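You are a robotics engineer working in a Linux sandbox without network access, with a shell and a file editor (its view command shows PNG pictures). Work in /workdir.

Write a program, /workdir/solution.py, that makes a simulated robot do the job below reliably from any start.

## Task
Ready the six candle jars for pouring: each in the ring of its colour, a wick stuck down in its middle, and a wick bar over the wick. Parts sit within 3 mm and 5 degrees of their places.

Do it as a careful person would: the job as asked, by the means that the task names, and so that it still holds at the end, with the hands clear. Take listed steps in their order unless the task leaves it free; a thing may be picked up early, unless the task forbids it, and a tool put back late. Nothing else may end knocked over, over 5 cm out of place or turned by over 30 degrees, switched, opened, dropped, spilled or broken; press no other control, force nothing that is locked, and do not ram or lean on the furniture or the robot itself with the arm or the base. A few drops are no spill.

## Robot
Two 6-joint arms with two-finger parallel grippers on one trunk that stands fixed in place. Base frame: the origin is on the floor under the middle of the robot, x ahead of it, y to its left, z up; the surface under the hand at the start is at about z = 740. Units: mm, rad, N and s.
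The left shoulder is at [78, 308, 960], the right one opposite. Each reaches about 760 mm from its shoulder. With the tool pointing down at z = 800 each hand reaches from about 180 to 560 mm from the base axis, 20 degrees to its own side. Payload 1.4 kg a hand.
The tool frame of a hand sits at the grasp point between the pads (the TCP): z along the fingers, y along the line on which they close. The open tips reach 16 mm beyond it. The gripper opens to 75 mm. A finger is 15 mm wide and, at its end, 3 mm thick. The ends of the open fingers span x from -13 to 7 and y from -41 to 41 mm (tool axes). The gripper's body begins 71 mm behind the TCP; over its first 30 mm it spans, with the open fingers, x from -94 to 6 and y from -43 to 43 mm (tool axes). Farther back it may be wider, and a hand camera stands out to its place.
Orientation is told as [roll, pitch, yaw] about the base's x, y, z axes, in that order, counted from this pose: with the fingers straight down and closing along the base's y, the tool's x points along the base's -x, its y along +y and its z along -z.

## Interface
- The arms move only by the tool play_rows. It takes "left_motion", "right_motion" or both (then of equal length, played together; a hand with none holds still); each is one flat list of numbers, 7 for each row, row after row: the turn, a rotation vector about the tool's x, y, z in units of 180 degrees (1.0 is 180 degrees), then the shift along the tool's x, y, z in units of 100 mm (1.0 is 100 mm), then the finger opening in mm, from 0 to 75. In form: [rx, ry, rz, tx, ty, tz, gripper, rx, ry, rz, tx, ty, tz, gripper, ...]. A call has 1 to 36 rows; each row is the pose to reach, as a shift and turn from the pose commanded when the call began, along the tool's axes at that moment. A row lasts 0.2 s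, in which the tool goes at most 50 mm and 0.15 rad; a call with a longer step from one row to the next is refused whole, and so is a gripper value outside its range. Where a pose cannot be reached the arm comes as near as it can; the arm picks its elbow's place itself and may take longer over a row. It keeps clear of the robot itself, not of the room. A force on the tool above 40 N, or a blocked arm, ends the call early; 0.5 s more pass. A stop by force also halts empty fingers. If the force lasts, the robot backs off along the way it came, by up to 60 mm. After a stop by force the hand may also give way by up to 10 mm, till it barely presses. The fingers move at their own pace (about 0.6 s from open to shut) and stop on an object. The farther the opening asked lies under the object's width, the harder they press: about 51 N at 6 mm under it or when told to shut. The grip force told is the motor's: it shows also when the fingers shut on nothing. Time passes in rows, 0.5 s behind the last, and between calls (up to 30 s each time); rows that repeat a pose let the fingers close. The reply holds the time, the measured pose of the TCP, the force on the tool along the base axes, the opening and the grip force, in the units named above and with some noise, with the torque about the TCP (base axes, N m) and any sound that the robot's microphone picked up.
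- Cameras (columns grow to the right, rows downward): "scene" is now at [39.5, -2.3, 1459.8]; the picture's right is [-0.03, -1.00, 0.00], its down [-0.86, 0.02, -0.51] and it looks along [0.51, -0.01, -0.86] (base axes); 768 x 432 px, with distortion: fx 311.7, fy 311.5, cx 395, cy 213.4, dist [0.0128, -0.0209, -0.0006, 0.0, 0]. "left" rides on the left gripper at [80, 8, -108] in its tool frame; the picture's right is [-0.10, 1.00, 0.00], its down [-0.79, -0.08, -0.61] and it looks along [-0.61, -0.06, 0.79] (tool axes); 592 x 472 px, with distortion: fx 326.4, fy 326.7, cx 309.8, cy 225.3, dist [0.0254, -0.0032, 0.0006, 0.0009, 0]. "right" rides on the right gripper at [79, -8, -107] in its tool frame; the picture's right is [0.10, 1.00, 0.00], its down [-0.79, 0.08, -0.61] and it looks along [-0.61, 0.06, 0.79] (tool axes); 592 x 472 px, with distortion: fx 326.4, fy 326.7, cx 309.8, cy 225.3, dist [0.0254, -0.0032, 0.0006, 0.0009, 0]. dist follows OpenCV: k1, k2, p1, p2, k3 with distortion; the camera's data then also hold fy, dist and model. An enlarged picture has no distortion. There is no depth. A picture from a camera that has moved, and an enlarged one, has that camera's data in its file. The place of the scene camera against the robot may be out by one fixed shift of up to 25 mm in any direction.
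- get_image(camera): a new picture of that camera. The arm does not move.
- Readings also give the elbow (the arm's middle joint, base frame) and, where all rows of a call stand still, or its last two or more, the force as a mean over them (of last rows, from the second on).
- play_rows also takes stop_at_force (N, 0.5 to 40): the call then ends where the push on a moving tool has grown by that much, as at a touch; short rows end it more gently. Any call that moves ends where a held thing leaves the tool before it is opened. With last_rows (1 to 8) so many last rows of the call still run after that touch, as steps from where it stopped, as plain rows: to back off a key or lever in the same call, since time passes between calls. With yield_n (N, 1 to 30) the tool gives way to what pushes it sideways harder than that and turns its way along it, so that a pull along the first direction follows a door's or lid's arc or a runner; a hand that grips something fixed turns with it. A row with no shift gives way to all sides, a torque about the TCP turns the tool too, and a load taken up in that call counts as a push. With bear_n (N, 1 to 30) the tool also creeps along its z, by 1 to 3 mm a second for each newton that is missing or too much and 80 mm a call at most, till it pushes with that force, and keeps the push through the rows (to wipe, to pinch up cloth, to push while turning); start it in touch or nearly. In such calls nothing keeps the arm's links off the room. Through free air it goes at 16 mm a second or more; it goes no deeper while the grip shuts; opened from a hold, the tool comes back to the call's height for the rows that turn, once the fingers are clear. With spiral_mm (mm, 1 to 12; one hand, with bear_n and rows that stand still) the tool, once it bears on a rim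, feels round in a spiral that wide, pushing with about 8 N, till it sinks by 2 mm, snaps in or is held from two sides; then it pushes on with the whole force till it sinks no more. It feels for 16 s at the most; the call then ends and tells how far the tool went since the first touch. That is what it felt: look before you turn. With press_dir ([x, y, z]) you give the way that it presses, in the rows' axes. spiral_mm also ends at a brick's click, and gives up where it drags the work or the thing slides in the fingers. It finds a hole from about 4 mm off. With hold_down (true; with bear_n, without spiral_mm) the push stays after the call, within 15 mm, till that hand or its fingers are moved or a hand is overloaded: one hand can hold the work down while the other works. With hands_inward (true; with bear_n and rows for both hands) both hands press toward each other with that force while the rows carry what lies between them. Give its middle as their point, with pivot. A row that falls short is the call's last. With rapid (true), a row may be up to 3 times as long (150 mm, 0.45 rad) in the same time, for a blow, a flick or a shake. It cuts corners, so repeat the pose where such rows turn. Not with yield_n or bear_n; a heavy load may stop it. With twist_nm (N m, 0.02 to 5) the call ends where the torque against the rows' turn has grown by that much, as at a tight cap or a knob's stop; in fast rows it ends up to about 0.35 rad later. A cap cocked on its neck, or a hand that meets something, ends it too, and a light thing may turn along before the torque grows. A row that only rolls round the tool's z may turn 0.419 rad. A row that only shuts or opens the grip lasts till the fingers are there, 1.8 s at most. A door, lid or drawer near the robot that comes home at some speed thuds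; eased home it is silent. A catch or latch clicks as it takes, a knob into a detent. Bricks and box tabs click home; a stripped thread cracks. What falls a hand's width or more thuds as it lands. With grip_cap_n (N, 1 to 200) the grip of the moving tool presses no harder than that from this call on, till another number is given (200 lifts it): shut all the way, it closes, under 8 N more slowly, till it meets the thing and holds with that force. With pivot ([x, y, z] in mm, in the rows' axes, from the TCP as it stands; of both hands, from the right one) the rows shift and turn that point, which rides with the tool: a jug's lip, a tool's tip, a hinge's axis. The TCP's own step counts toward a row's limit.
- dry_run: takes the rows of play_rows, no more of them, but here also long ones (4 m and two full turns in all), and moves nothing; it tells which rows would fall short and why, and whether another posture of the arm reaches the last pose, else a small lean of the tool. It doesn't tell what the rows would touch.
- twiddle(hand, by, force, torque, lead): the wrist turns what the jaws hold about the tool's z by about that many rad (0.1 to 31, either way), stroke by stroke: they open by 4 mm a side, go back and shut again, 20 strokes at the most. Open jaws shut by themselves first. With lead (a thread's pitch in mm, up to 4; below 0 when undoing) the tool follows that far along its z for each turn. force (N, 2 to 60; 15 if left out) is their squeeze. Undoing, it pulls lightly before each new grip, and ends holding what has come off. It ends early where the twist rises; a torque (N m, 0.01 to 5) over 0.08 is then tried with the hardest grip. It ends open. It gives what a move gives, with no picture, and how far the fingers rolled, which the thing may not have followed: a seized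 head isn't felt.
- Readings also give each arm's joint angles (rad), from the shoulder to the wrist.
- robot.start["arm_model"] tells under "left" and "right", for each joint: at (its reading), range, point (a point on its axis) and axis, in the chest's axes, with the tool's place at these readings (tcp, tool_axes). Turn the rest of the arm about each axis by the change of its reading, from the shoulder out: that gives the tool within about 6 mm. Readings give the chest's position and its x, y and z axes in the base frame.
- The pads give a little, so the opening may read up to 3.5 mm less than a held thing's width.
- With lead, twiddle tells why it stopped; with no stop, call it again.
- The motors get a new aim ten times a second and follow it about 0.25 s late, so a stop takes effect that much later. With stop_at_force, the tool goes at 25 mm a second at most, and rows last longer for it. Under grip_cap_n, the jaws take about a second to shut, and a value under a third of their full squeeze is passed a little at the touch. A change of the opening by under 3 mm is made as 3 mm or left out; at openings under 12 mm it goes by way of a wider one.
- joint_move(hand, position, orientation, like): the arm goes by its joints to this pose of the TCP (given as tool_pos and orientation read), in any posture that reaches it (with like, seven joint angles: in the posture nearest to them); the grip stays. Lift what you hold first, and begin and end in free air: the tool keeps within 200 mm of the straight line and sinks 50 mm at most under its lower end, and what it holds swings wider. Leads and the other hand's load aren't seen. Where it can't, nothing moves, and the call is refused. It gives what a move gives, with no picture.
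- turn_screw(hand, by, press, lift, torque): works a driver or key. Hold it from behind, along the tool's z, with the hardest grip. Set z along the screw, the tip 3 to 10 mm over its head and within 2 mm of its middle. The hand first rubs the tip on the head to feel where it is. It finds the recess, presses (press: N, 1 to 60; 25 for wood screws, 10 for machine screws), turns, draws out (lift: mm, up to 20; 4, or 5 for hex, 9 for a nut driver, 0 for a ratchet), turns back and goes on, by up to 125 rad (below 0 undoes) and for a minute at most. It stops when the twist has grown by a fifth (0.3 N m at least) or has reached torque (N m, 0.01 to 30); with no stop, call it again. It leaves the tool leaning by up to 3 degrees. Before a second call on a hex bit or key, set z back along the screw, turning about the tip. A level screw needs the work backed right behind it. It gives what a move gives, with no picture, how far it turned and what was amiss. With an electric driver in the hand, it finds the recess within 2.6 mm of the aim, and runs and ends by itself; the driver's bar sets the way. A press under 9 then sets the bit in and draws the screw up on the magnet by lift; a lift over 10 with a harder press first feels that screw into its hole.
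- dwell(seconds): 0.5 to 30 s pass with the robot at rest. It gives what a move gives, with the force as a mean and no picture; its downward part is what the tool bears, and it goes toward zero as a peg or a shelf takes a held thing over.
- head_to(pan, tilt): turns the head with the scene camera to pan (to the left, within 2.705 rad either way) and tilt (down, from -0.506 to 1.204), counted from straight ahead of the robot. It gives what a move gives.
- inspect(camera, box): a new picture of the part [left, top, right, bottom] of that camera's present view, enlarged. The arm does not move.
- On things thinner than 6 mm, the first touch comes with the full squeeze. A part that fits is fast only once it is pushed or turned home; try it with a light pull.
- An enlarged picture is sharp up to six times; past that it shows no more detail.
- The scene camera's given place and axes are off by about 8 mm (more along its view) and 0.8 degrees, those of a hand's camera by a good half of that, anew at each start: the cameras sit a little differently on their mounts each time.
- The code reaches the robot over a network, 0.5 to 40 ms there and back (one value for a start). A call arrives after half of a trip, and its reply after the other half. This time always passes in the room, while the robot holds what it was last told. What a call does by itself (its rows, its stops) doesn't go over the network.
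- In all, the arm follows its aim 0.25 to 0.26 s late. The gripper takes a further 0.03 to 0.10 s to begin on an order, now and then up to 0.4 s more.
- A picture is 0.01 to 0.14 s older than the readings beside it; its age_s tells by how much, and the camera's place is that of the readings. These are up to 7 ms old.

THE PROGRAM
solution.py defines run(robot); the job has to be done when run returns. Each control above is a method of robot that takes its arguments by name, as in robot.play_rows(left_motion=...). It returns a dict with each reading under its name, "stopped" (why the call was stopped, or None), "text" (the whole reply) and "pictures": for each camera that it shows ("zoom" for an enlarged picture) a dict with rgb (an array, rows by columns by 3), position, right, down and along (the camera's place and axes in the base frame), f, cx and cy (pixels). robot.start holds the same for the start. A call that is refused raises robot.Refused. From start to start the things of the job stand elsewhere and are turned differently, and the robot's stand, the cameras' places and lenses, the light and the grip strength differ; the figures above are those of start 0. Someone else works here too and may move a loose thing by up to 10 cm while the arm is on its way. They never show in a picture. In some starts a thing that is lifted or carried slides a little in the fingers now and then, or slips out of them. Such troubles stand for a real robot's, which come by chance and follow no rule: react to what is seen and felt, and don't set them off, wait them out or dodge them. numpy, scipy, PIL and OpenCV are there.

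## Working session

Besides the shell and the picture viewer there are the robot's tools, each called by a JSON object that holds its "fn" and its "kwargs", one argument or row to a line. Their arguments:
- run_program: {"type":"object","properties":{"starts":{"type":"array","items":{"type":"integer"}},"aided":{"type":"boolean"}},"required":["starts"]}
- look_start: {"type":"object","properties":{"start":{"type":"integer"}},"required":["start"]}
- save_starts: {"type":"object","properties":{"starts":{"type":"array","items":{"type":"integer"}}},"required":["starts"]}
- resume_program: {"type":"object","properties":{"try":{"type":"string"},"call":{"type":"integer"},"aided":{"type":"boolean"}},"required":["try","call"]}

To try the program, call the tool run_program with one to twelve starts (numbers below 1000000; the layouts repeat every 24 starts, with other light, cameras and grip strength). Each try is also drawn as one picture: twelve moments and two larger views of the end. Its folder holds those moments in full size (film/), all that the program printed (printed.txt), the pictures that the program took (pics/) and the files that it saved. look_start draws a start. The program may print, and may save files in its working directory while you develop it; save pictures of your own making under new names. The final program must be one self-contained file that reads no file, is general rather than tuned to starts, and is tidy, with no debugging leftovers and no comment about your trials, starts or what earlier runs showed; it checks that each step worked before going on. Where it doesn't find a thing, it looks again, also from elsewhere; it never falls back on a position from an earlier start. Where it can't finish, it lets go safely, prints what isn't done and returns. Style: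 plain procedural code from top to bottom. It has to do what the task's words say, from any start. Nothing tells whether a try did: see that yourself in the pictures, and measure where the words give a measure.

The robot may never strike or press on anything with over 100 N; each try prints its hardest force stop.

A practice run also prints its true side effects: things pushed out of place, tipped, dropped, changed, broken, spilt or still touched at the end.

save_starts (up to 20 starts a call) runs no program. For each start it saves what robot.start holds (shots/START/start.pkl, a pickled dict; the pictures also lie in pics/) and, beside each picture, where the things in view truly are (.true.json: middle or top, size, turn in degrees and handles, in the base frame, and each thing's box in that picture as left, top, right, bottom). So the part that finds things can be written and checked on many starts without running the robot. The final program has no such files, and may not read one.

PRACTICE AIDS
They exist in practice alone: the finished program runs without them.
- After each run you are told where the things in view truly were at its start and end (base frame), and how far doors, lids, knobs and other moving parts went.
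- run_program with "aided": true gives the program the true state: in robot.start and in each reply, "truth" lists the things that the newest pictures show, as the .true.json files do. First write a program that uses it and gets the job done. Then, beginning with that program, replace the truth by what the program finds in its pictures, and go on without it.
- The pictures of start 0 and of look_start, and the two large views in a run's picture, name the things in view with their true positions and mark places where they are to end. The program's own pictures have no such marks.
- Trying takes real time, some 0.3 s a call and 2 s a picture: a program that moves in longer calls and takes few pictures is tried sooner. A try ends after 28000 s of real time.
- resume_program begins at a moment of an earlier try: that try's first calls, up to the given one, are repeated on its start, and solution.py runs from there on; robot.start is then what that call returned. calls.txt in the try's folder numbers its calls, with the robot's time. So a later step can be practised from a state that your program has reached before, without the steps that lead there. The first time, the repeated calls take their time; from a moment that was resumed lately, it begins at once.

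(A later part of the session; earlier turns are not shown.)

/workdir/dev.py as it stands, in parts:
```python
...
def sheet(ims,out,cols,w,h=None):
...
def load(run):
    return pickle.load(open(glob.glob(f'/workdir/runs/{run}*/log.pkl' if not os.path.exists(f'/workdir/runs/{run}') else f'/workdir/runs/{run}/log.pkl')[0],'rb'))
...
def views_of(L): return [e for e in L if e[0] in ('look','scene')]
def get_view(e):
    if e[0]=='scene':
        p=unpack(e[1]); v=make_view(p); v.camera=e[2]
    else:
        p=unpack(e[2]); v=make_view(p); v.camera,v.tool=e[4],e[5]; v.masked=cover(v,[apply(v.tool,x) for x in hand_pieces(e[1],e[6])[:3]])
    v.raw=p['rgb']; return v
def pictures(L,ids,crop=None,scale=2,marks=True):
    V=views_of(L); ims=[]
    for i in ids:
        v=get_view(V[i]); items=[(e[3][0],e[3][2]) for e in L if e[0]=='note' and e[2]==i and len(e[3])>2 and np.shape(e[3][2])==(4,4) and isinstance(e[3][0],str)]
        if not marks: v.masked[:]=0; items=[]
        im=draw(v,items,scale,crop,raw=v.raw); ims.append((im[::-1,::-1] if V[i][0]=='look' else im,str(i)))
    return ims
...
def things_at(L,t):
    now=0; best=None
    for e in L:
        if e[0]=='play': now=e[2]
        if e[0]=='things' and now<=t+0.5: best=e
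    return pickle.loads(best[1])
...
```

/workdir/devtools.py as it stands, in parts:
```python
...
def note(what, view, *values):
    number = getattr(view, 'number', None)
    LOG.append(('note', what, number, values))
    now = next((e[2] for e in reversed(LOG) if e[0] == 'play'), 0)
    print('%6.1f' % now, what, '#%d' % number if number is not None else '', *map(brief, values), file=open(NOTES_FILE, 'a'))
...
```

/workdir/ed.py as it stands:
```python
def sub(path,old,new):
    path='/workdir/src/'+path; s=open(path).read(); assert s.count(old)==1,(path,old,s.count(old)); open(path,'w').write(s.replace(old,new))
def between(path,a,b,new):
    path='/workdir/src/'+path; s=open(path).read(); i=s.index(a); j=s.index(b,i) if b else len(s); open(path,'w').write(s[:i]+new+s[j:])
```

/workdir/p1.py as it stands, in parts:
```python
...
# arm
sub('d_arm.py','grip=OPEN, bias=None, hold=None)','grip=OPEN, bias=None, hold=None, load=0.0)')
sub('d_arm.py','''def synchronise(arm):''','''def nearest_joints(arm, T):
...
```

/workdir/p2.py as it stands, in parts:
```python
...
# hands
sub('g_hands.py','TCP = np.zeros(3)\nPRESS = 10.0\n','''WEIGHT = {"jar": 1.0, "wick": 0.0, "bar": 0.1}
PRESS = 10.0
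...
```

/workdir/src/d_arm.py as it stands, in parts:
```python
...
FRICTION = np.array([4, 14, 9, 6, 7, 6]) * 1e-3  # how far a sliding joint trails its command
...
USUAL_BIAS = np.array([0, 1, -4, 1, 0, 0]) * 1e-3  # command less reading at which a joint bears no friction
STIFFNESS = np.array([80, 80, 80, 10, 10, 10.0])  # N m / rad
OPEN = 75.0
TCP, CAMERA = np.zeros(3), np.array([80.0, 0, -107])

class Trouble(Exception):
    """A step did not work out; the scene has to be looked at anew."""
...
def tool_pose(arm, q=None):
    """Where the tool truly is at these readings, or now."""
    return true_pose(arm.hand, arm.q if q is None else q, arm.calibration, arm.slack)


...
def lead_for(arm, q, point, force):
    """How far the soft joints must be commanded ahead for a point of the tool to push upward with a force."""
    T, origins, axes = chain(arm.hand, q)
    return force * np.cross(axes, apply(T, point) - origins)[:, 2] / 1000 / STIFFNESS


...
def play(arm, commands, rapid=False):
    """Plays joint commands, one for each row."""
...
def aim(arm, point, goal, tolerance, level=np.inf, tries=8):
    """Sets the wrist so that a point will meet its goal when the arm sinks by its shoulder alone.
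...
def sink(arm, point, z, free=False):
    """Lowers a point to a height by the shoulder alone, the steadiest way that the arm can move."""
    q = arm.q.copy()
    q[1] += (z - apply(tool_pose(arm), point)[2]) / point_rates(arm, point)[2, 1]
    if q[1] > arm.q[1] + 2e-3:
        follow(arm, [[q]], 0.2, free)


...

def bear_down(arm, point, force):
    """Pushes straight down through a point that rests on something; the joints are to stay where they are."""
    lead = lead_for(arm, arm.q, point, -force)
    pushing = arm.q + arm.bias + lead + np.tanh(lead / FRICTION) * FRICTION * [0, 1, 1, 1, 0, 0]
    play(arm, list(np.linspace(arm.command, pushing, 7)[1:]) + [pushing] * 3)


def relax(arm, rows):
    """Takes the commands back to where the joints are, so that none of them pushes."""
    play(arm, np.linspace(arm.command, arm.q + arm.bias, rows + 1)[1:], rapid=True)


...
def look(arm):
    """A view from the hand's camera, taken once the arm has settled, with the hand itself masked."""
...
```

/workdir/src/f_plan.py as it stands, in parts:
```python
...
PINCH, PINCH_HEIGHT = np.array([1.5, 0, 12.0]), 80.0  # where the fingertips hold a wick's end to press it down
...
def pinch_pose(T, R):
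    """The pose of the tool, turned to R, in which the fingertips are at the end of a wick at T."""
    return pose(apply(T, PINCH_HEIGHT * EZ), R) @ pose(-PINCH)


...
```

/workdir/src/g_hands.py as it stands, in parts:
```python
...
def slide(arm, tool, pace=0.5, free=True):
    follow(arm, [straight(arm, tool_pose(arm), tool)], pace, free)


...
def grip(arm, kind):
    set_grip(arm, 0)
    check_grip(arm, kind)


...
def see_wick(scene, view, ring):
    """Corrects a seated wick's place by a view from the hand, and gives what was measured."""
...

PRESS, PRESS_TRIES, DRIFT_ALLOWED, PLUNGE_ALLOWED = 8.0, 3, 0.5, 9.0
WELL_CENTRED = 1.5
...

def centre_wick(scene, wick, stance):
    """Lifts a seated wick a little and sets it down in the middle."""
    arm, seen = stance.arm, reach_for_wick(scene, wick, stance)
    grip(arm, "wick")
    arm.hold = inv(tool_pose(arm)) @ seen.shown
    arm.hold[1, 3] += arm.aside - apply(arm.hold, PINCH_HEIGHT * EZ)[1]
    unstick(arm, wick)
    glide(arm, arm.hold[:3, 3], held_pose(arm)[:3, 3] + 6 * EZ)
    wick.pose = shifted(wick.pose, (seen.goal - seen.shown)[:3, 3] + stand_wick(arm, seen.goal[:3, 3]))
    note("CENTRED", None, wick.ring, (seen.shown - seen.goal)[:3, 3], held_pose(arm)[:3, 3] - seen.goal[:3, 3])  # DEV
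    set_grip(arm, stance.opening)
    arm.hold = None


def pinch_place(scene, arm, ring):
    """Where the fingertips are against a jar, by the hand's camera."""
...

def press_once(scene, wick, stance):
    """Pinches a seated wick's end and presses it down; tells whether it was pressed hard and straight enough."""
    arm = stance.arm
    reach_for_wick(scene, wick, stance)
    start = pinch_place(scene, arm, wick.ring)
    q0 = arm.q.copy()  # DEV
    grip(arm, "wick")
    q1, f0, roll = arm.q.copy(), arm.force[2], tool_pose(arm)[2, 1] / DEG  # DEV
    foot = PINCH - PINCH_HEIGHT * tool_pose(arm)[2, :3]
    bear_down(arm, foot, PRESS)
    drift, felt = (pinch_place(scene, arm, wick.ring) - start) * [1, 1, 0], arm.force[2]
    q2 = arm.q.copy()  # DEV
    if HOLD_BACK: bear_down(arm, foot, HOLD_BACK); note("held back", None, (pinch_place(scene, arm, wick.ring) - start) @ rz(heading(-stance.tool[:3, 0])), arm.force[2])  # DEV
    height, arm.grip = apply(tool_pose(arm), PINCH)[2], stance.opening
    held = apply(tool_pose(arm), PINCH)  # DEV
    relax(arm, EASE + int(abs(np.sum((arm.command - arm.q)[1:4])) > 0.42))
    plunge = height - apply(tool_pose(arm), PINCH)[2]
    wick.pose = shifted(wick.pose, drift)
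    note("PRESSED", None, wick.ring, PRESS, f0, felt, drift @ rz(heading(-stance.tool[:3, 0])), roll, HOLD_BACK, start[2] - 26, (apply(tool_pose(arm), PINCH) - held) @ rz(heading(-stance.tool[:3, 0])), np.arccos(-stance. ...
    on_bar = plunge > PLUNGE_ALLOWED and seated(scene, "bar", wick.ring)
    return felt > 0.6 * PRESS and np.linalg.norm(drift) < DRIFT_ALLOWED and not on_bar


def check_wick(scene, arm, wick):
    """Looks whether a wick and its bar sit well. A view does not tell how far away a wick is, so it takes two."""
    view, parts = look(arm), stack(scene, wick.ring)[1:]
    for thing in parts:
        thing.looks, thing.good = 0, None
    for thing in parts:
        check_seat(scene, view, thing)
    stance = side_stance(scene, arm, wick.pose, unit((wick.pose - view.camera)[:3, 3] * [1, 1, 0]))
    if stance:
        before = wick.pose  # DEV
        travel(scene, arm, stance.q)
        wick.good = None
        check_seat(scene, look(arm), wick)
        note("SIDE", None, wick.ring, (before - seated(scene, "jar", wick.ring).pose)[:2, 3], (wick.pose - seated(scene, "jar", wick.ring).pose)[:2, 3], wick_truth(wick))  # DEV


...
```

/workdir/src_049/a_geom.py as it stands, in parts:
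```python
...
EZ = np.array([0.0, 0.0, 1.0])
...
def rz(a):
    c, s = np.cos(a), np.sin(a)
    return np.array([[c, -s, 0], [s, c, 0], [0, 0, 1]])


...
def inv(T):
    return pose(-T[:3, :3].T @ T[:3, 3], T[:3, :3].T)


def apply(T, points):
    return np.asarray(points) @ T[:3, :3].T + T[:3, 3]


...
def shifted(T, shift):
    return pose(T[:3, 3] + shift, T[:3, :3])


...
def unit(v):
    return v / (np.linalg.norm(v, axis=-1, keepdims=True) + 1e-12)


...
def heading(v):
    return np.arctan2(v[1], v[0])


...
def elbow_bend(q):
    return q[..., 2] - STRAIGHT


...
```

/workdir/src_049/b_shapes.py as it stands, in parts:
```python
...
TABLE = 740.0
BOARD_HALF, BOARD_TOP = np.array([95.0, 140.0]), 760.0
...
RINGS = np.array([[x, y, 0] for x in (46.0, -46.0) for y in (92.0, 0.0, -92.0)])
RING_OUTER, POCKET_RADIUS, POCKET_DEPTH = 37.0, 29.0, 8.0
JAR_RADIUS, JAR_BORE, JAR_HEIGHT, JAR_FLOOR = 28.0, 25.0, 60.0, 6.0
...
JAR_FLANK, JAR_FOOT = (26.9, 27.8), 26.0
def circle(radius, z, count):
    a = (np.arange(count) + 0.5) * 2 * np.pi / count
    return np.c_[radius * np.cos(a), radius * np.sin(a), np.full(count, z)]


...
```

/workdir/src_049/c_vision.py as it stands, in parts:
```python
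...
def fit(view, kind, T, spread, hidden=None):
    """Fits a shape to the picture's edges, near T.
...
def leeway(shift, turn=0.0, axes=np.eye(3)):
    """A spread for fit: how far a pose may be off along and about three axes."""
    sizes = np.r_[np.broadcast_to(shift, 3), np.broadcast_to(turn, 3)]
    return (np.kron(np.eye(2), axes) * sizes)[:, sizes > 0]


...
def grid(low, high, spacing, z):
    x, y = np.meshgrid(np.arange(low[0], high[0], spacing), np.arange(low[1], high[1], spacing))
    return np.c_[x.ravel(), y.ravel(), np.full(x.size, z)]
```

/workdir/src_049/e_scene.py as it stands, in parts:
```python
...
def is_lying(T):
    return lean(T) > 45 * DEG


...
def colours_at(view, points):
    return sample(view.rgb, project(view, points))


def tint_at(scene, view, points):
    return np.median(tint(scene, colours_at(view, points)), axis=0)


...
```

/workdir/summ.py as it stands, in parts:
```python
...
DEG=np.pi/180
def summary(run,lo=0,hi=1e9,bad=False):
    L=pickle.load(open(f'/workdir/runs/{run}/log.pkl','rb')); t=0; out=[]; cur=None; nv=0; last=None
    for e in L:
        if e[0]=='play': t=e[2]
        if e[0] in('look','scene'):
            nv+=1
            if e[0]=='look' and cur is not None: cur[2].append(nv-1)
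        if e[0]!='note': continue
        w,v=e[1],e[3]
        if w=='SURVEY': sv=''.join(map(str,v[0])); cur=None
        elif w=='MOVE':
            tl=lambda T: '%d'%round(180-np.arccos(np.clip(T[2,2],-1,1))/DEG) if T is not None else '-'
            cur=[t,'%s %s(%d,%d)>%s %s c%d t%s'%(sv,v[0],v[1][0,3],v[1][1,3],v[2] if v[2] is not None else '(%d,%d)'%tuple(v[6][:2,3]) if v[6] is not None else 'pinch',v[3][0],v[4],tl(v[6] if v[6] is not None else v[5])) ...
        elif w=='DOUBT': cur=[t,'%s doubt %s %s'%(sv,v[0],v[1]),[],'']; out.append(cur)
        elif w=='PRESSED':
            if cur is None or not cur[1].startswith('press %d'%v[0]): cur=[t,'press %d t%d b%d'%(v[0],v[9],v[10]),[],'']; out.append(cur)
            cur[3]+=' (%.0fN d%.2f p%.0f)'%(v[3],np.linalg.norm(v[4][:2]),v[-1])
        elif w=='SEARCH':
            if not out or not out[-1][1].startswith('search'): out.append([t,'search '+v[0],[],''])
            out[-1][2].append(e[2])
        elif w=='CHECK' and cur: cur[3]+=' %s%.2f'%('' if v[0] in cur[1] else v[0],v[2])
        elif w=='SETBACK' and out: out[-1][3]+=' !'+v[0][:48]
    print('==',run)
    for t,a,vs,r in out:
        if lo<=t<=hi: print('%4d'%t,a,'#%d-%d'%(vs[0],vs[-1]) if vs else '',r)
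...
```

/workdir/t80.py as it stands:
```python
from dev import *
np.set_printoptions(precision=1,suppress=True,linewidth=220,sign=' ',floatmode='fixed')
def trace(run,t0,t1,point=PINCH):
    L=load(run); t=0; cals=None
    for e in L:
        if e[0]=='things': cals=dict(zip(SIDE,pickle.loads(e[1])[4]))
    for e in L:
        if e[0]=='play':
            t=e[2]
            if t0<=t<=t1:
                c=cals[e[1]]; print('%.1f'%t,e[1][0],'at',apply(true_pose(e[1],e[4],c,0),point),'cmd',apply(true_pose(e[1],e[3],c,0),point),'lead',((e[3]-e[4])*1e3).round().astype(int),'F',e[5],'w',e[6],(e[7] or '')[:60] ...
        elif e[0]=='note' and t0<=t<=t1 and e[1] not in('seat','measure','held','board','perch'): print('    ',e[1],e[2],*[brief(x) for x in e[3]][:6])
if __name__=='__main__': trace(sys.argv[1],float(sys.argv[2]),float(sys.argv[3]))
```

```bash
cd /workdir && cp -r src src_052 && cat > p4.py <<'E'
from ed import *
sub('d_arm.py','''STIFFNESS = np.array([80, 80, 80, 10, 10, 10.0])  # N m / rad
''','''STIFFNESS = np.array([80, 80, 80, 10, 10, 10.0])  # N m / rad
MOST_LEAD = 0.25  # a tool that is commanded to pitch farther ahead of where it is counts as blocked
''')
between('d_arm.py','def bear_down(','def relax(','''def bear_down(arm, point, force):
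    """Pushes straight down through a point that rests on something, and gives the force that the joints allow."""
    lead = lead_for(arm, arm.q, point, -force)
    share = min(1.0, MOST_LEAD / abs(lead[1:4].sum()))
    pushing = arm.q + arm.bias + share * lead + np.tanh(share * lead / FRICTION) * FRICTION * [0, 1, 1, 1, 0, 0]
    play(arm, list(np.linspace(arm.command, pushing, 7)[1:]) + [pushing] * 3)
    return share * force


''')
between('g_hands.py','PRESS, PRESS_TRIES,','def centre_wick(','''FIRM_PRESS, LIGHT_PRESS, PRESS_TRIES = 13.0, 6.0, 4
DRIFT_ALLOWED = np.array([1.0, 0.45])  # of the pressing fingertips: along their heading and across it
WELL_CENTRED = 1.5


def reach_for_wick(scene, wick, stance):
    """Brings the open fingertips evenly round a seated wick's end, and gives what was seen of the wick."""
    arm, point = stance.arm, PINCH + [0, stance.arm.aside, 0]
    stance.tool = pinch_pose(wick.pose, stance.tool[:3, :3])
    slide(arm, shifted(stance.tool, 8 * EZ))
    seen = see_wick(scene, look(arm), wick.ring)
    end = apply(seen.shown, PINCH_HEIGHT * EZ)
    for attempt in range(6):
        aim(arm, point, end, 0.45, 0.2 * DEG)
        sink(arm, point, end[2], free=True)
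        relax(arm, 3)
        tool = tool_pose(arm)
        miss = apply(tool, point) - end
        note("at wick", None, miss @ rz(heading(-stance.tool[:3, 0])), tool[2, 1] / DEG)  # DEV
        uneven = max(abs(miss @ tool[:3, 1]) / 0.45, abs(tool[2, 1]) / (0.2 * DEG))
        if miss[2] < 3.5 and uneven < 1 + 0.1 * attempt ** 2:
            return seen
    raise Trouble("the fingers do not get down to the wick")


''')
between('g_hands.py','def press_once(','def check_wick(','''def press_once(scene, wick, stance):
    """Pinches a seated wick's end and presses it down; tells whether it was pressed hard and straight enough.

    The push is eased before the fingers open, or else the hand would plunge.
    """
    arm = stance.arm
    reach_for_wick(scene, wick, stance)
    start = pinch_place(scene, arm, wick.ring)
    q0 = arm.q.copy()  # DEV
    grip(arm, "wick")
    q1, f0, roll = arm.q.copy(), arm.force[2], tool_pose(arm)[2, 1] / DEG  # DEV
    foot = PINCH - PINCH_HEIGHT * tool_pose(arm)[2, :3]
    force = bear_down(arm, foot, FIRM_PRESS)
    drift, felt = (pinch_place(scene, arm, wick.ring) - start) * [1, 1, 0], arm.force[2]
    q2 = arm.q.copy()  # DEV
    bear_down(arm, foot, LIGHT_PRESS)
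    back, q3, held, f1 = pinch_place(scene, arm, wick.ring) - start, arm.q.copy(), apply(tool_pose(arm), PINCH), arm.force[2]  # DEV
    arm.grip = stance.opening
    relax(arm, 1)
    wick.pose = shifted(wick.pose, drift)
    across = rz(heading(stance.tool[:3, 0]))[:, :2]
    H = rz(heading(-stance.tool[:3, 0]))  # DEV
    note("PRESSED", None, wick.ring, dict(force=force, f0=f0, felt=felt, f1=f1, drift=drift @ H, back=back @ H, roll=roll, h=start[2] - 26, rel=(apply(tool_pose(arm), PINCH) - held) @ H, tilt=np.arccos(-stance.tool[2, 2]) / DEG, bend=elbow_bend(q0) / DEG, grip=(q1 - q0) * 1e3, dq=(q2 - q1) * 1e3, dq2=(q3 - q2) * 1e3, dq3=(arm.q - q3) * 1e3, q=q0, hand=arm.hand))  # DEV
    return felt > 0.6 * force and np.linalg.norm(drift @ across / DRIFT_ALLOWED) < 1


''')
E
python3 p4.py && python3 build.py && python3 lint.py | grep -v "unused local"; grep -l "swung" runs/*/notes.txt | head; cat t75.py; python3 summ.py 049_start7 2>&1 | head -60
```

```text
2231 lines
unused: []
long lines: [609, 742, 1198, 1962, 1968, 1985, 2057, 2146, 2147, 2189, 2194, 2209]
from dev import *
from multiprocessing import Pool
def margins(k):
    out=[]; s=first_scene(k)
    tr=truth(k); off=np.median([min(((t.pose[:2,3]-x['centre'][:2]) for x in tr if 'wick' in x['name'] and 'tab' in x['name']),key=np.linalg.norm) for t in s.things if t.kind=='wick'],axis=0)
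    for t in s.things:
        r=min(np.linalg.norm(t.pose[:2,3]-off-shoulder(a.hand)[:2]) for a in s.arms)
        if r<675: continue
        res=[]
        for dx in range(10,-51,-10):
            for a in s.arms: a.calibration=USUAL_CALIBRATION.copy(); a.calibration[:2]=off+[dx,0]; a.calibration[8]=dx/4.2*DEG
            c=least_cost(ways_to_take(s,t)); h=turn_handy(s,t) if t.kind=='bar' else None
            res.append(('%d'%c if c<np.inf else '-')+('/%s%d'%('T' if h.pick.opening else 'S',h.cost) if h else ''))
        out.append('%d %s r%d a%d: %s'%(k,t.kind,r,wrap(heading(t.pose[:3,0])-heading(t.pose[:3,3]-shoulder('right')),np.pi)/DEG if t.kind=='bar' else 0,' '.join(res)))
    return out
with Pool(2) as p:
    for o in p.imap(margins,range(24)):
        for l in o: print(l)
== 049_start7
 145 666 jar(509,301)>(270,150) l c0 t39 #53-53 
 186 666 jar(661,153)>(461,81) l c42 t56 #57-57  !the jar is not where it was
 204 666 jar(569,-40)>(290,310) l c2 t39 #63-63  !the jar is not where it was
 229 666 jar(661,153)>(461,81) l c42 t51 #69-69  !the jar is not where it was
 253 666 jar(661,153)>(461,81) l c48 t56 #76-76 
 294 666 jar(482,118)>(310,-190) r c5 t39 #80-80 
 327 666 bar(652,-559)>pinch r c5 t40 #84-84 
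 347 666 jar(358,220)>0 r c2 t33 #88-91  0.25
 384 566 jar(470,187)>1 r c3 t40 #95-98  0.23
 421 466 jar(368,-93)>2 r c0 t15 #102-105  0.25
 456 366 jar(269,150)>3 r c1 t5 #109-112  0.22
 493 266 jar(745,326)>4 l c7 t51 #116-119  0.12
 530 166 jar(309,-189)>5 r c0 t5 #123-126  0.16
 565 066 wick(451,-398)>0 r c2 t33 #130-133  0.24
 601 056 wick(398,-426)>1 r c1 t25 #137-140  0.18
 634 046 wick(370,-374)>2 r c0 t15 #144-147  0.36
 677 036 wick(422,-345)>3 r c0 t15 #151-154  0.31
 718 026 wick(342,-321)>4 r c0 t5 #158-161  0.15
 754 016 wick(395,-293)>5 r c0 t5 #165-168  0.28
 815 press 0 t32 b54 #175-178  (11N d0.36 p12) wick0.24
 835 press 1 t25 b56 #179-188  (8N d1.00 p1) (10N d0.65 p9) (7N d0.37 p1) wick0.27
 876 press 2 t25 b66 #189-198  (9N d1.48 p10) (8N d1.04 p3) (8N d0.40 p6) wick0.40
 918 press 3 t25 b70 #199-202  (9N d0.09 p4) wick0.31
 937 press 4 t4 b53 #203-212  (8N d0.86 p4) (9N d0.40 p-0) (9N d0.28 p-1) wick0.12
 982 press 5 t4 b65 #213-222  (8N d1.24 p-3) (7N d0.44 p-1) (8N d0.96 p0) (10N d0.24 p-1) wick0.29
1026 006 bar(644,-413)>0 r c8 t40 #226-229  0.70
1069 005 bar(594,-26)>0 r c12 t40 #233-235  0.08
1100 005 bar(647,-336)>1 r c5 t25 #239-242  0.16
1146 004 bar(571,-544)>2 r c5 t25 #246-249  0.74
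1193 003 bar(593,-212)>2 r c7 t15 #253-255  0.24
1225 003 bar(650,-555)>3 r c9 t40 #259-262  0.12
1267 002 bar(679,-253)>4 r c19 t40 #266-266  !the bar is not where it was !stopped in row 12 (right hand): the force on the
1295 002 bar(679,-254)>4 r c21 t40 #273-276  1.39
1353 001 bar(500,-115)>4 r c3 t5 #280-282  0.18
1383 001 bar(739,-424)>(366,-72) r c25 t51 #286-286 
1424 001 bar(366,-70)>5 r c2 t5 #290-293  0.44
1485 press 0 t32 b54 #300-303  (9N d0.29 p4) wick0.48 bar0.18
1504 press 1 t25 b56 #304-319  (10N d0.41 p6) (8N d1.04 p2) (8N d0.81 p7) (7N d1.58 p6) (7N d0.74 p2) wick0.38 bar0.71
1572 press 2 t25 b66 #320-323  (10N d0.36 p-3) wick0.64 bar0.26
1593 press 3 t25 b70 #324-330  (8N d0.54 p2) (8N d0.05 p-2) wick0.43 bar0.26
1625 press 4 t4 b53 #331-340  (9N d0.51 p-0) (8N d0.71 p-0) (9N d0.39 p3) wick0.14 bar0.29
1671 press 5 t4 b66 #341-341  (8N d0.14 p-3) wick0.17 bar0.36
1677 000 doubt wick 1 #345-345  1.55
1693 000 bar(589,-118)>(366,-72) r c7 t15 #349-349 
1734 001 wick(587,-119)>1 r c2 t25 #353-356  0.17
1798 press 1 t25 b55 #363-373  (9N d1.43 p4) (9N d0.85 p-1) (8N d1.95 p3) (10N d1.64 p1) !the fingers do not hold the wick
1855 001 doubt wick 1 #377-377  0.07
1869 001 doubt wick 1 #381-381  0.37
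1905 press 1 t25 b54 #388-388  (9N d0.25 p9) wick0.18
1912 001 bar(369,-68)>1 r c6 t16 #392-395  0.29
1957 000 doubt wick 1 #399-399  0.36
2001 press 1 t25 b54 #406-418  (9N d0.42 p6) (9N d0.85 p5) (8N d0.71 p7) (9N d0.48 p4) (10N d1.28 p0) wick0.57 bar0.84
2056 000 bar(589,-119)>1 r c21 t33 #422-424  0.24
2116 press 1 t40 b81 #431-443  (10N d1.73 p4) (10N d0.45 p2) (9N d0.41 p0) (8N d0.84 p2) (9N d0.09 p3) wick0.48 bar0.43
2172 000 doubt wick 1 #447-447  0.76
```

```bash
cd /workdir && (timeout 500 python3 t75.py > v/t75.txt 2>&1 &) ; python3 - <<'E'
from dev import *
L=load('049_start7')
for e in L:
    if e[0]=='note' and e[1]=='pick' and e[2] in (53,57,63,69,76,80,266,273): print(e[2],*map(brief,e[3]))
V=views_of(L)
for i in (57,63,69,76,266,273):
    v=get_view(V[i]); e=V[i]
    print(i,'bend %.0f'%(elbow_bend(e[3]['q'])/DEG), [ (t['name'],t['centre']) for t in e[7] or [] if t['name'][-3:] in('jar','bar')][:6])
sheet(pictures(L,[57,63,69,76,266,273]),'v/a.png',3,520)
E
```

```text
53 jar [509.5 301.1 766.9]/-96.6/89.1 [510.1 301.8 767.5]/-96.5/89.1 0.85
57 jar [661.5 153.3 766.9]/51.8/89.1 None None
63 jar [569.2 -40.4 786.9]/179.3/89.1 None None
69 jar [661.3 153.5 766.9]/51.4/89.1 None None
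76 jar [661.5 153.4 766.9]/51.3/89.1 [662.9 152.5 768.5]/51.4/89.1 0.78
80 jar [482.1 118.6 767.6]/-24.5/90.0 [481.9 119.9 765.9]/-24.8/90.0 0.87
266 bar [ 679.8 -253.6  740. ]/67.2/0.0 None None
273 bar [ 679.5 -254.1  740. ]/67.2/0.0 [ 686.8 -257.5  739.8]/67.5/0.0 0.71
57 bend 59 [('candle jar', [242.0, 158.0, 770.0]), ('wick bar', [655.0, -245.0, 747.0]), ('candle jar', [343.0, -86.0, 770.0]), ('wick bar', [623.0, -328.0, 747.0]), ('candle jar', [331.0, 228.0, 770.0]), ('wick bar', [621.0, -405.0, 747.0])]
63 bend 45 [('candle jar', [242.0, 158.0, 770.0]), ('wick bar', [655.0, -245.0, 747.0]), ('candle jar', [343.0, -86.0, 770.0]), ('wick bar', [623.0, -328.0, 747.0]), ('candle jar', [331.0, 228.0, 770.0]), ('wick bar', [621.0, -405.0, 747.0])]
69 bend 58 [('candle jar', [242.0, 158.0, 770.0]), ('wick bar', [655.0, -245.0, 747.0]), ('candle jar', [343.0, -86.0, 770.0]), ('wick bar', [623.0, -328.0, 747.0]), ('candle jar', [331.0, 228.0, 770.0]), ('wick bar', [621.0, -405.0, 747.0])]
76 bend 59 [('candle jar', [242.0, 158.0, 770.0]), ('wick bar', [655.0, -245.0, 747.0]), ('candle jar', [343.0, -86.0, 770.0]), ('wick bar', [623.0, -328.0, 747.0]), ('candle jar', [331.0, 228.0, 770.0]), ('wick bar', [621.0, -405.0, 747.0])]
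266 bend 20 [('candle jar', [474.0, -17.0, 782.0]), ('wick bar', [655.0, -245.0, 747.0]), ('candle jar', [566.0, -203.0, 782.0]), ('wick bar', [566.0, -111.0, 815.0]), ('candle jar', [567.0, -18.0, 782.0]), ('wick bar', [566.0, -19.0, 815.0])]
273 bend 23 [('candle jar', [474.0, -17.0, 782.0]), ('wick bar', [655.0, -245.0, 747.0]), ('candle jar', [566.0, -203.0, 782.0]), ('wick bar', [566.0, -111.0, 815.0]), ('candle jar', [567.0, -18.0, 782.0]), ('wick bar', [566.0, -19.0, 815.0])]
```

View /workdir/v/a.png

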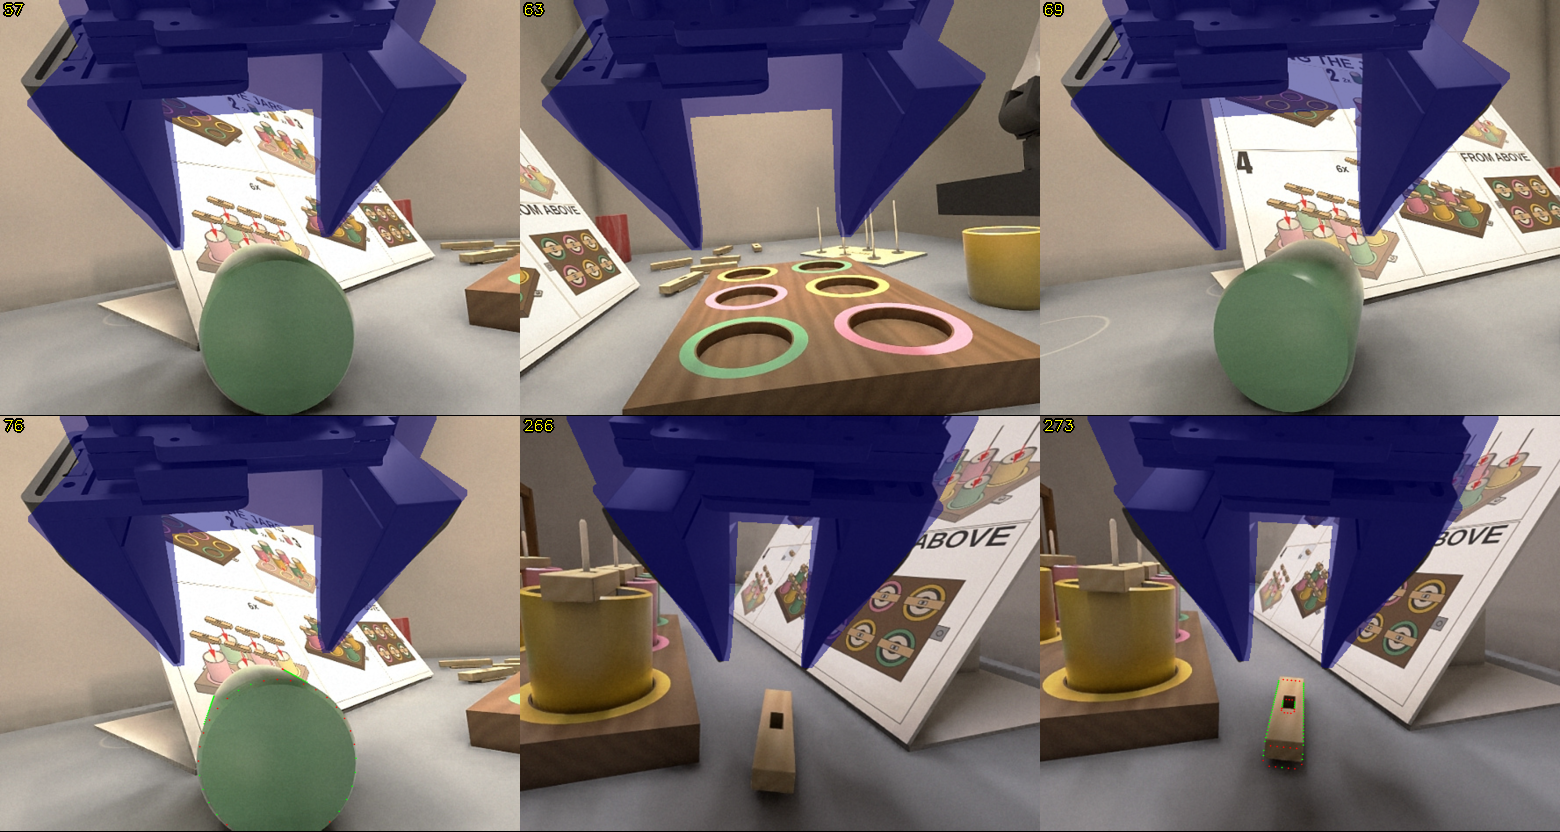

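```bash
cd /workdir && cat > t87.py <<'E'
from dev import *
L=load('049_start7'); V=views_of(L)
for e in L:
    if e[0]=='note' and e[1]=='pick' and e[2] in (53,57,69,76,80,266,273):
        v=get_view(V[e[2]]); kind,T=e[3][:2]
        for z in (0.7,6):
            s=fit(v,kind,T,leeway((3,3,z),(0,0,4*DEG))); print(e[2],z,kind,(s.pose-T)[:3,3],'%.2f'%s.support,s.count)
        if kind=='jar':
            back=apply(s.pose,np.outer(range(10,51,5),EZ))+JAR_FLANK[0]*EZ; print(colours_at(v,back).round())
E
python3 t87.py; python3 t80.py 049_start7 1267 1310; cat v/t75.txt
```

```text
53 0.7 jar [0.67 0.69 0.58] 0.85 136
53 6 jar [0.67 0.64 0.58] 0.85 136
[[246. 196. 184.]
 [250. 197. 185.]
 [251. 197. 184.]
 [251. 195. 181.]
 [243. 188. 175.]
 [232. 179. 165.]
 [226. 174. 161.]
 [218. 166. 157.]
 [175. 125. 122.]]
57 0.7 jar [ 1.04 -0.01  1.65] 0.82 73
57 6 jar [ 1.28 -0.76  1.67] 0.74 73
[[123. 122. 102.]
 [136. 134. 113.]
 [150. 147. 126.]
 [162. 157. 136.]
 [174. 169. 144.]
 [185. 181. 152.]
 [199. 194. 163.]
 [211. 206. 172.]
 [220. 215. 180.]]
69 0.7 jar [ 2.55 -0.71  0.64] 0.77 86
69 6 jar [ 1.75 -1.17  0.64] 0.69 85
[[111. 122.  97.]
 [110. 114.  92.]
 [116. 115.  96.]
 [123. 123. 103.]
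 [131. 129. 111.]
 [140. 136. 118.]
 [148. 143. 125.]
 [158. 151. 132.]
 [162. 157. 135.]]
76 0.7 jar [ 1.4  -1.03  1.55] 0.77 69
76 6 jar [ 1.37 -1.02  1.59] 0.80 69
[[120. 122.  98.]
 [131. 131. 109.]
 [144. 142. 122.]
 [156. 153. 132.]
 [170. 167. 143.]
 [187. 185. 157.]
 [201. 199. 167.]
 [212. 212. 176.]
 [221. 220. 182.]]
80 0.7 jar [-0.26  1.31 -1.63] 0.87 141
80 6 jar [-0.3   1.36 -1.64] 0.86 141
[[172. 186. 162.]
 [174. 186. 158.]
 [175. 183. 155.]
 [174. 178. 153.]
 [171. 173. 150.]
 [170. 170. 149.]
 [166. 167. 147.]
 [162. 165. 145.]
 [148. 160. 138.]]
266 0.7 bar [-5.96  2.17 -0.02] 0.33 117
266 6 bar [-5.45  2.86  2.32] 0.33 117
273 0.7 bar [ 7.7  -2.35 -0.11] 0.72 89
273 6 bar [8.85 0.41 0.28] 1.00 89
1267.6 r at [ 288.1 -354.1 1103.6] cmd [ 283.9 -354.2 1102.4] lead [  6 -13  11   4 -17 -16] F [ 1.1  0.2  1.4] w 27.4 
     SURVEY None [0, 0, 2] 179 s
     MOVE None bar [ 679.8 -253.6  740.0]/67.2/0.0 4 right 19.34 [ 678.3 -257.3  759.5]/-112.8/140.0
1280.7 r at [ 681.8 -252.4  793.8] cmd [ 682.3 -248.4  787.6] lead [  3  24 -20   3  16  11] F [-8.5  0.3  1.3] w 38.2 
     pick 266 bar [ 679.8 -253.6  740.0]/67.2/0.0 None None
     SETBACK None the bar is not where it was
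1283.0 r at [ 683.2 -251.8  792.3] cmd [ 682.3 -248.4  787.6] lead [  2  17 -14   6  13   7] F [-10.3   0.3   1.0] w 52.4 
1285.8 r at [ 669.1 -252.6  785.4] cmd [ 681.1 -251.9  847.7] lead [   0  -53 -126   97    5    8] F [15.5 -2.1 -0.8] w 52.4 stopped in row 12 (right hand): the force on the tool passed
     SETBACK None stopped in row 12 (right hand): the force on the tool passed its limit at 40 N (the readings are from after the stop); the commanded pose is now the measured one
1294.5 r at [ 300.4 -354.7 1105.9] cmd [ 296.7 -354.2 1103.7] lead [  9 -11  15   2 -19 -22] F [ 1.7 -1.2  3.7] w 52.4 
1295.4 r at [ 286.9 -355.4 1105.3] cmd [ 283.5 -354.3 1102.7] lead [  6  -7  12   6 -11 -20] F [ 1.3 -0.7  3.0] w 52.4 
     confirm 270 bar [451.9 -16.7 760.0]/89.3/0.0 None None 0.65
     confirm 271 bar [446.5 -16.8 760.0]/89.5/0.0 None None 0.62
     confirm 272 bar [ 679.8 -253.6  740.0]/67.3/0.0 [ 679.5 -254.1  740.0]/67.2/0.0 1.00 0.94
     SURVEY None [0, 0, 2] 189 s
     MOVE None bar [ 679.5 -254.1  740.0]/67.2/0.0 4 right 21.88 [ 671.7 -272.6  759.5]/-112.8/140.0
4 jar r675 a0: 5 7 10 18 21 38 -
4 bar r689 a26: 11/T15 15/T20 21/T30 30/T45 39/T53 -/T78 -
8 jar r682 a0: 8 10 11 13 22 - -
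8 bar r687 a39: 30/T15 41/T20 -/T33 -/T42 -/T63 - -
10 bar r695 a5: -/T44 -/T55 -/T68 -/T111 - - -
12 jar r715 a0: 10 16 31 - - - -
14 jar r690 a0: 13 17 25 35 - - -
15 bar r689 a-19: 12/T17 17/T24 24/T34 29/T54 31/T63 42/T92 -
16 jar r683 a0: - - - - - - -
16 bar r692 a35: 34/T18 -/T25 -/T31 -/T43 -/T52 -/T75 -
19 bar r715 a0: - - - - - - -
20 jar r702 a0: 9 11 20 - - - -
20 bar r742 a-31: -/T62 -/T89 - - - - -
```

```bash
cd /workdir && sed -i "s/cur=\[t,'press %d t%d b%d'%(v\[0\],v\[9\],v\[10\]),\[\],''\]/cur=[t,'press %d'%v[0]+(' t%d b%d'%(v[1]['tilt']+.5,v[1]['bend']) if len(v)==2 else ''),[],'']/; s/cur\[3\]+=' (%.0fN d%.2f p%.0f)'%(v\[3\],np.linalg.norm(v\[4\]\[:2\]),v\[-1\])/cur[3]+=' (%.0fN %.1f %.1f)'%(v[1]['felt'],*v[1]['drift'][:2]) if len(v)==2 else ''/" summ.py && sed -i "s/        elif w=='SEARCH':/        elif w=='RESULT': out.append([t,'BOND %d %s'%v[:2],[],''])\n        elif w=='SEARCH':/" summ.py; for r in runs/049_start*; do echo $r $(grep -c SETBACK $r/notes.txt) $(grep -c SEARCH $r/notes.txt) $(grep -h "Not done" $r/printed.txt | wc -l) $(grep "MOVE  jar" $r/notes.txt | grep -c "/\(89\|90\)\.[0-9] "); done; cat exp24.py; python3 summ.py 049_start20 0 700
```

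```text
runs/049_start0 4 10 3 2
runs/049_start1 6 1 2 2
runs/049_start13 1 0 0 0
runs/049_start14 0 38 3 0
runs/049_start16 3 0 0 2
runs/049_start17 1 0 0 2
runs/049_start18 1 0 0 2
runs/049_start20 6 23 1 1
runs/049_start22 0 0 0 0
runs/049_start4 2 0 0 1
runs/049_start7 6 0 1 6
runs/049_start9 1 0 0 3
plain_run = run
def final_truth(robot, scene):
    found = {}
    for ring in RINGS[[0, 2, 3, 5]]:
        pixels = project(scene.overview, apply(scene.board, block((40, 40), 0, 85) + ring))
        box = [int(v) for v in (*pixels.min(0), *pixels.max(0))]
        for t in robot.inspect(camera="scene", box=box).get("truth") or []:
            found[t["name"], tuple(t["centre"])] = t
    return list(found.values())
def run(robot):
    cv2.setNumThreads(1)
    try:
        plain_run(robot)
    except Exception:
        import traceback; print(traceback.format_exc()[-700:])
    try:
        LOG.append(("start truth", robot.start.get("truth")))
        if robot.start.get("truth"):
            LOG.append(("end truth", final_truth(robot, SCENES[0])))
    finally:
        save_log()
plain_round = one_round
def one_round(scene):
    if scene.tries["drops"] >= 2:
        return plain_round(scene)
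    scene.tries["drops"] += 1
    rng = np.random.default_rng(int(abs(scene.board[1, 3]) * 100) + scene.tries["drops"])
    for arm in scene.arms: park(scene, arm)
    survey(scene)
    jars = [t for t in of_kind(scene, "jar") if not is_lying(t.pose) and 300 < t.pose[0, 3] < 690 and t.pose[1, 3] > scene.board[1, 3] + 200]
    jars.sort(key=lambda t: -plan_distances(obstacles(scene, t), t.pose[None, :3, 3]).min())
    if not jars: return True
    jar = jars[0]; stance = cheapest(ways_to_take(scene, jar).values()); arm = stance.arm
    take(scene, jar, stance); rise(arm, 30)
    for _ in range(50):
        a = rng.uniform(0, 2 * np.pi)
        T = nudged(tool_pose(arm), np.r_[0, 0, 0, 58 * DEG * np.array([np.cos(a), np.sin(a), 0])])
        if stance_cost(arm, T, 40, (75.0,), obstacles(scene, jar)) < 30: break
    else: T = tool_pose(arm)
    slide(arm, T); let_go(arm, 75, 45.0)
    note("DROPPED", None, jar.pose, a / DEG)
    scene.tries["setback", "jar"] += 1
    return True
== 049_start20
 146 566 bar(635,-278)>pinch r c12 t40 #53-53 
 176 666 jar(361,414)>(290,270) l c1 t39 #58-58 
 214 666 bar(646,-284)>(280,-117) r c13 t46 #62-62 
 246 666 jar(526,101)>0 l c3 t40 #66-69  0.27
 282 566 jar(291,268)>1 r c5 t46 #73-76  0.15
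 323 466 jar(309,82)>2 r c1 t25 #80-83  0.28
 361 366 jar(724,167)>3 l c23 t62 #87-90  0.73
 410 266 jar(449,-31)>3 r c1 t25 #94-97  0.51
 444 266 jar(446,-31)>3 r c1 t25 #101-101  !stopped in row 6 (right hand): the held thing le
 469 366 jar(445,-30)>3 l c1 t25 #105-108  0.23
 505 266 jar(542,221)>4 l c2 t33 #112-115  0.21
 544 166 jar(679,403)>5 l c8 t51 #119-122  0.53
 585 066 wick(333,-247)>0 r c3 t40 #126-129  0.66
 635 056 wick(541,-31)>0 r c5 t40 #133-136  0.21
 671 056 wick(348,-305)>1 r c2 t33 #140-143  0.13
```

```bash
cd /workdir && python3 summ.py 049_start0 0 520;  python3 summ.py 049_start1 0 520; python3 summ.py 049_start14 0 520; python3 summ.py 049_start20 1100 2500; python3 - <<'E'
from dev import *
ims=[]
for r in (0,1,16,17,18,20,4,7,9):
    L=load('049_start%d'%r)
    ids=[e[2] for e in L if e[0]=='note' and e[1]=='confirm' and e[3][0]=='jar' and is_lying(e[3][1]) and e[3][2] is not None]
    ims+=[(im,'%d:%s'%(r,l)) for im,l in pictures(L,ids[:3],crop=40,scale=1)]
sheet(ims,'v/a.png',7,220,200)
E
```

```text
== 049_start0
 151 666 jar(241,507)>(290,-230) l c10 t56 #53-53 
 196 666 jar(579,331)>(290,230) l c0 t39 #57-57 
 229 666 bar(672,-319)>pinch r c4 t40 #61-61 
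 249 666 jar(283,230)>0 r c2 t33 #65-68  0.13
 289 566 jar(288,-230)>1 r c2 t25 #72-76  !the jar does not go into its ring
 352 566 jar(313,155)>1 r c1 t25 #80-80  !the jar is not where it was
 368 566 jar(312,155)>1 r c1 t25 #85-85  !the jar is not where it was
 391 566 jar(312,155)>1 r c1 t25 #90-90  !the jar is not where it was
 414 466 jar(517,206)>1 l c6 t46 #94-97  0.32
 459 366 jar(308,-115)>2 r c1 t15 #101-104  0.29
 503 266 jar(404,74)>4 r c0 t15 #108-111  0.52
== 049_start1
 146 566 bar(692,-98)>pinch r c9 t51 #52-52 
 176 566 bar(648,-239)>(366,-132) r c8 t40 #57-57 
 221 566 jar(610,199)>0 l c1 t25 #61-64  0.08
 262 466 jar(620,327)>1 l c2 t33 #68-72  0.12
 309 366 jar(526,288)>2 l c5 t46 #76-79  0.13
 353 266 jar(375,417)>3 l c0 t5 #83-86  0.11
 392 166 jar(486,491)>5 l c2 t33 #90-95  0.06
 448 search jar #99-99 
 448 066 jar(260,311)>(341,161) l c16 t34 #101-101 
 486 166 jar(374,188)>(270,-190) r c0 t39 #105-105 
== 049_start14
 147 566 jar(691,34)>(310,-110) l c26 t56 #52-52 
 197 566 jar(475,257)>0 l c1 t25 #56-59  0.04
 239 466 jar(597,292)>1 l c4 t40 #63-66  0.19
 282 366 jar(359,72)>2 r c1 t25 #70-73  0.17
 324 266 jar(542,417)>3 l c0 t15 #77-80  0.16
 365 166 jar(311,-110)>4 r c0 t15 #84-87  0.18
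 406 search jar #91-113 
== 049_start20
1104 006 wick(448,-216)>5 r c1 t5 #232-235  0.32
1163 press 5 #242-245  wick0.33
1182 006 bar(290,-110)>0 r c19 t41 #249-250  !the bar does not go over the wick
1258 press 0 #257-260  wick0.26
1280 006 bar(290,-69)>0 l c24 t41 #264-267  0.75
1325 005 bar(537,-30)>0 l c37 t41 #271-273  0.20
1359 005 bar(608,-458)>1 r c12 t41 #277-278  !the bar does not go over the wick
1435 press 1 #285-288  wick0.19
1454 005 bar(288,-71)>1 r c15 t27 #292-295  0.31
1501 004 bar(432,-445)>2 r c9 t26 #299-302  0.30
1546 003 bar(534,-352)>3 r c3 t25 #306-309  0.28
1590 002 bar(453,-521)>4 r c3 t15 #313-316  0.17
1631 search bar #320-330 
1656 001 bar(370,-708)>5 r c4 t25   !stopped in row 15 (right hand): the arm was bloc
1668 search bar #335-359 
1712 001 bar(426,-708)>5 r c5 t33   !stopped in row 15 (right hand): the arm was bloc
1752 press 0 #367-379  wick0.19 bar0.56
1808 press 1 #380-383  wick0.35 bar0.24
1828 press 2 #384-399  wick0.39 bar0.44
1897 press 3 #400-406  wick0.20 bar0.30
1929 press 4 #407-416  !the wick is not seen at its place
1975 001 doubt wick 4 #422-422  0.07
```

View /workdir/v/a.png

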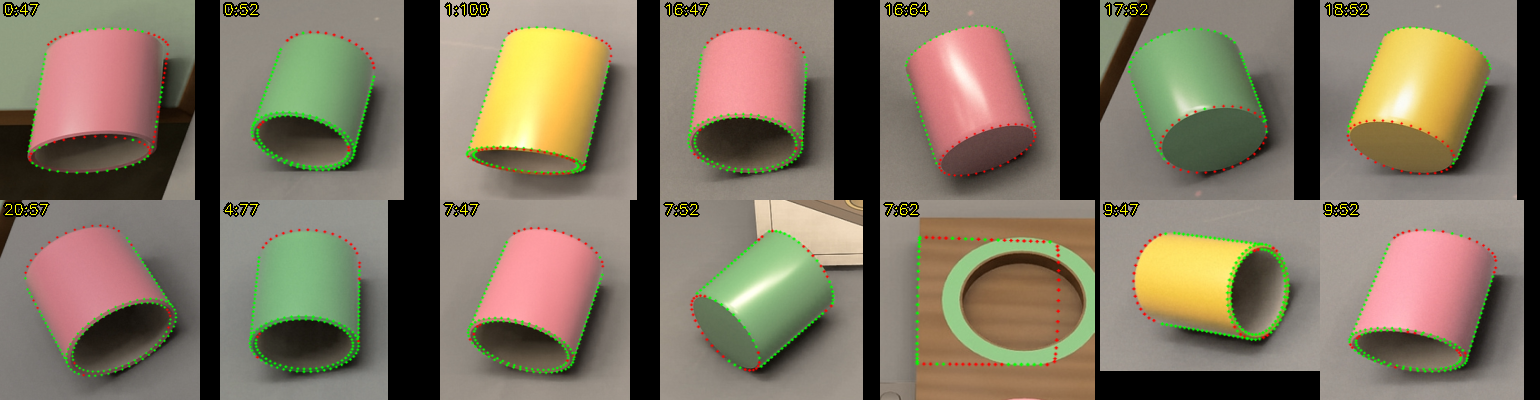

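```bash
cd /workdir && cat > t88.py <<'E'
from dev import *
from multiprocessing import Pool
def colours(L):
    V=views_of(L); S=[e for e in V if e[0]=='scene']; v=get_view(S[-1]); err=inv(v.given)@v.camera; board=things_at(L,1e9)[1]
    ov=get_view(S[0]); ov.camera=ov.given@err; close=get_view(S[1]); close.camera=close.given@err
    sc=SimpleNamespace(board=board); sc.grey=np.median(colours_at(ov,apply(board,grid((-280,-400),(200,400),10.0,TABLE-BOARD_TOP))),axis=0)
    band=circle((RING_OUTER+POCKET_RADIUS)/2,0,24); sc.ring_tints=np.array([tint_at(sc,close,apply(board,band+r)) for r in RINGS]); return sc
def one(run):
    L=load(run); V=views_of(L); sc=colours(L); out=[]
    for e in L:
        if e[0]=='note' and e[1] in('confirm','pick') and e[3][0]=='jar':
            T=e[3][2] if e[3][2] is not None else e[3][1]
            if e[3][2] is None and not is_lying(T): continue
            v=get_view(V[e[2]]); eye=apply(inv(T),v.camera[:3,3]); end=JAR_HEIGHT*(eye[2]>30)
            rim,centre=(tint_at(sc,v,apply(T,circle(r,end,32))) for r in (26.5 if end else 23,10))
            flank=tint_at(sc,v,apply(T,JAR_FLANK[0]*unit(eye*[1,1,0])+np.outer(range(10,51,5),EZ)))
            shade=max((rim,flank),key=np.linalg.norm) if is_lying(T) else rim
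            out.append((run,e[1],e[2],is_lying(T),e[3][2] is not None,unit(eye-end*EZ)[2],np.linalg.norm(flank),np.linalg.norm(rim),centre@shade/(shade@shade),np.linalg.norm(centre-shade)/np.linalg.norm(shade)))
    return out
if __name__=='__main__':
    with Pool(2) as p: R=sum(p.map(one,[x.split('/')[1] for x in sorted(glob.glob('runs/049_*/log.pkl'))]),[])
    for r in R:
        if r[3]: print(r[0][4:],r[1],r[2],r[4],*['%.2f'%x for x in r[5:]])
    for w in('confirm','pick'):
        a=np.array([r[5:] for r in R if not r[3] and r[1]==w]); print(w,len(a),np.percentile(a,[0,5,50,95,100],axis=0))
E
python3 t88.py
```

```text
start0 confirm 47 True -0.35 0.30 0.16 0.21 0.84
start0 confirm 52 True 0.54 0.28 0.20 -0.05 1.13
start0 pick 53 True -0.12 0.06 0.27 0.85 0.22
start0 pick 57 True 0.93 0.08 0.18 -0.05 1.25
start1 confirm 100 True 0.20 0.57 0.54 0.20 0.80
start1 pick 101 True -0.06 0.51 0.48 0.82 0.19
start1 pick 105 True 0.94 0.30 0.57 0.26 0.74
start16 confirm 47 True 0.57 0.29 0.24 0.31 0.85
start16 pick 53 True 0.93 0.08 0.22 0.13 0.94
start16 confirm 64 True -0.40 0.07 0.18 0.94 0.06
start16 pick 65 True -0.11 0.19 0.17 0.62 0.40
start17 confirm 52 True -0.67 0.27 0.22 0.82 0.19
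start17 pick 53 True -0.60 0.22 0.19 0.86 0.18
start17 pick 57 True -0.15 0.10 0.21 1.13 0.13
start18 confirm 52 True -0.47 0.54 0.46 0.85 0.17
start18 pick 53 True -0.58 0.77 0.58 0.76 0.24
start18 pick 57 True 0.94 0.33 0.64 0.32 0.68
start20 confirm 52 False 0.04 0.32 0.31 0.94 0.06
start20 confirm 57 True 0.57 0.30 0.27 0.36 0.80
start20 pick 58 True 0.94 0.26 0.32 0.54 0.64
start4 confirm 77 True 0.55 0.28 0.21 -0.03 1.18
start4 pick 78 True 0.92 0.10 0.19 0.06 1.14
start7 confirm 47 True 0.44 0.30 0.25 0.23 0.86
start7 confirm 52 True -0.40 0.25 0.16 0.66 0.34
start7 pick 53 True 0.95 0.12 0.22 0.23 0.84
start7 pick 57 False -0.93 0.06 0.22 1.02 0.02
start7 confirm 61 False -0.02 0.35 0.14 0.45 0.55
start7 confirm 62 True -0.02 0.35 0.23 0.64 0.36
start7 pick 63 False 0.93 0.06 0.25 1.07 0.10
start7 confirm 67 True -0.40 0.25 0.16 0.68 0.32
start7 confirm 68 False -0.02 0.35 0.15 0.44 0.56
start7 pick 69 False -0.83 0.19 0.22 1.01 0.03
start7 confirm 73 True -0.40 0.24 0.17 0.68 0.32
start7 confirm 74 False -0.02 0.34 0.07 0.19 0.81
start7 confirm 75 False -0.02 0.35 0.15 0.46 0.54
start7 pick 76 True -0.93 0.06 0.22 1.05 0.05
start7 pick 80 True 0.92 0.12 0.18 -0.28 1.41
start9 confirm 47 True 0.56 0.65 0.56 0.14 0.87
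start9 confirm 52 True 0.37 0.29 0.23 0.21 0.84
start9 pick 53 True 0.21 0.67 0.58 1.09 0.09
start9 pick 57 True 0.93 0.29 0.63 0.34 0.66
start9 pick 61 True 0.93 0.11 0.22 0.08 0.94
confirm 86 [[ 0.64  0.08  0.12 -0.04  0.08]
 [ 0.65  0.13  0.19 -0.03  0.86]
 [ 0.76  0.21  0.27  0.11  0.9 ]
 [ 0.91  0.5   0.79  0.17  1.09]
 [ 0.93  0.55  0.81  1.06  1.11]]
pick 99 [[ 0.06  0.06  0.14 -0.25  0.43]
 [ 0.22  0.07  0.15  0.02  0.64]
 [ 0.6   0.21  0.24  0.23  0.85]
 [ 0.83  0.58  0.64  0.59  1.2 ]
 [ 0.84  0.64  0.7   1.29  1.34]]
```

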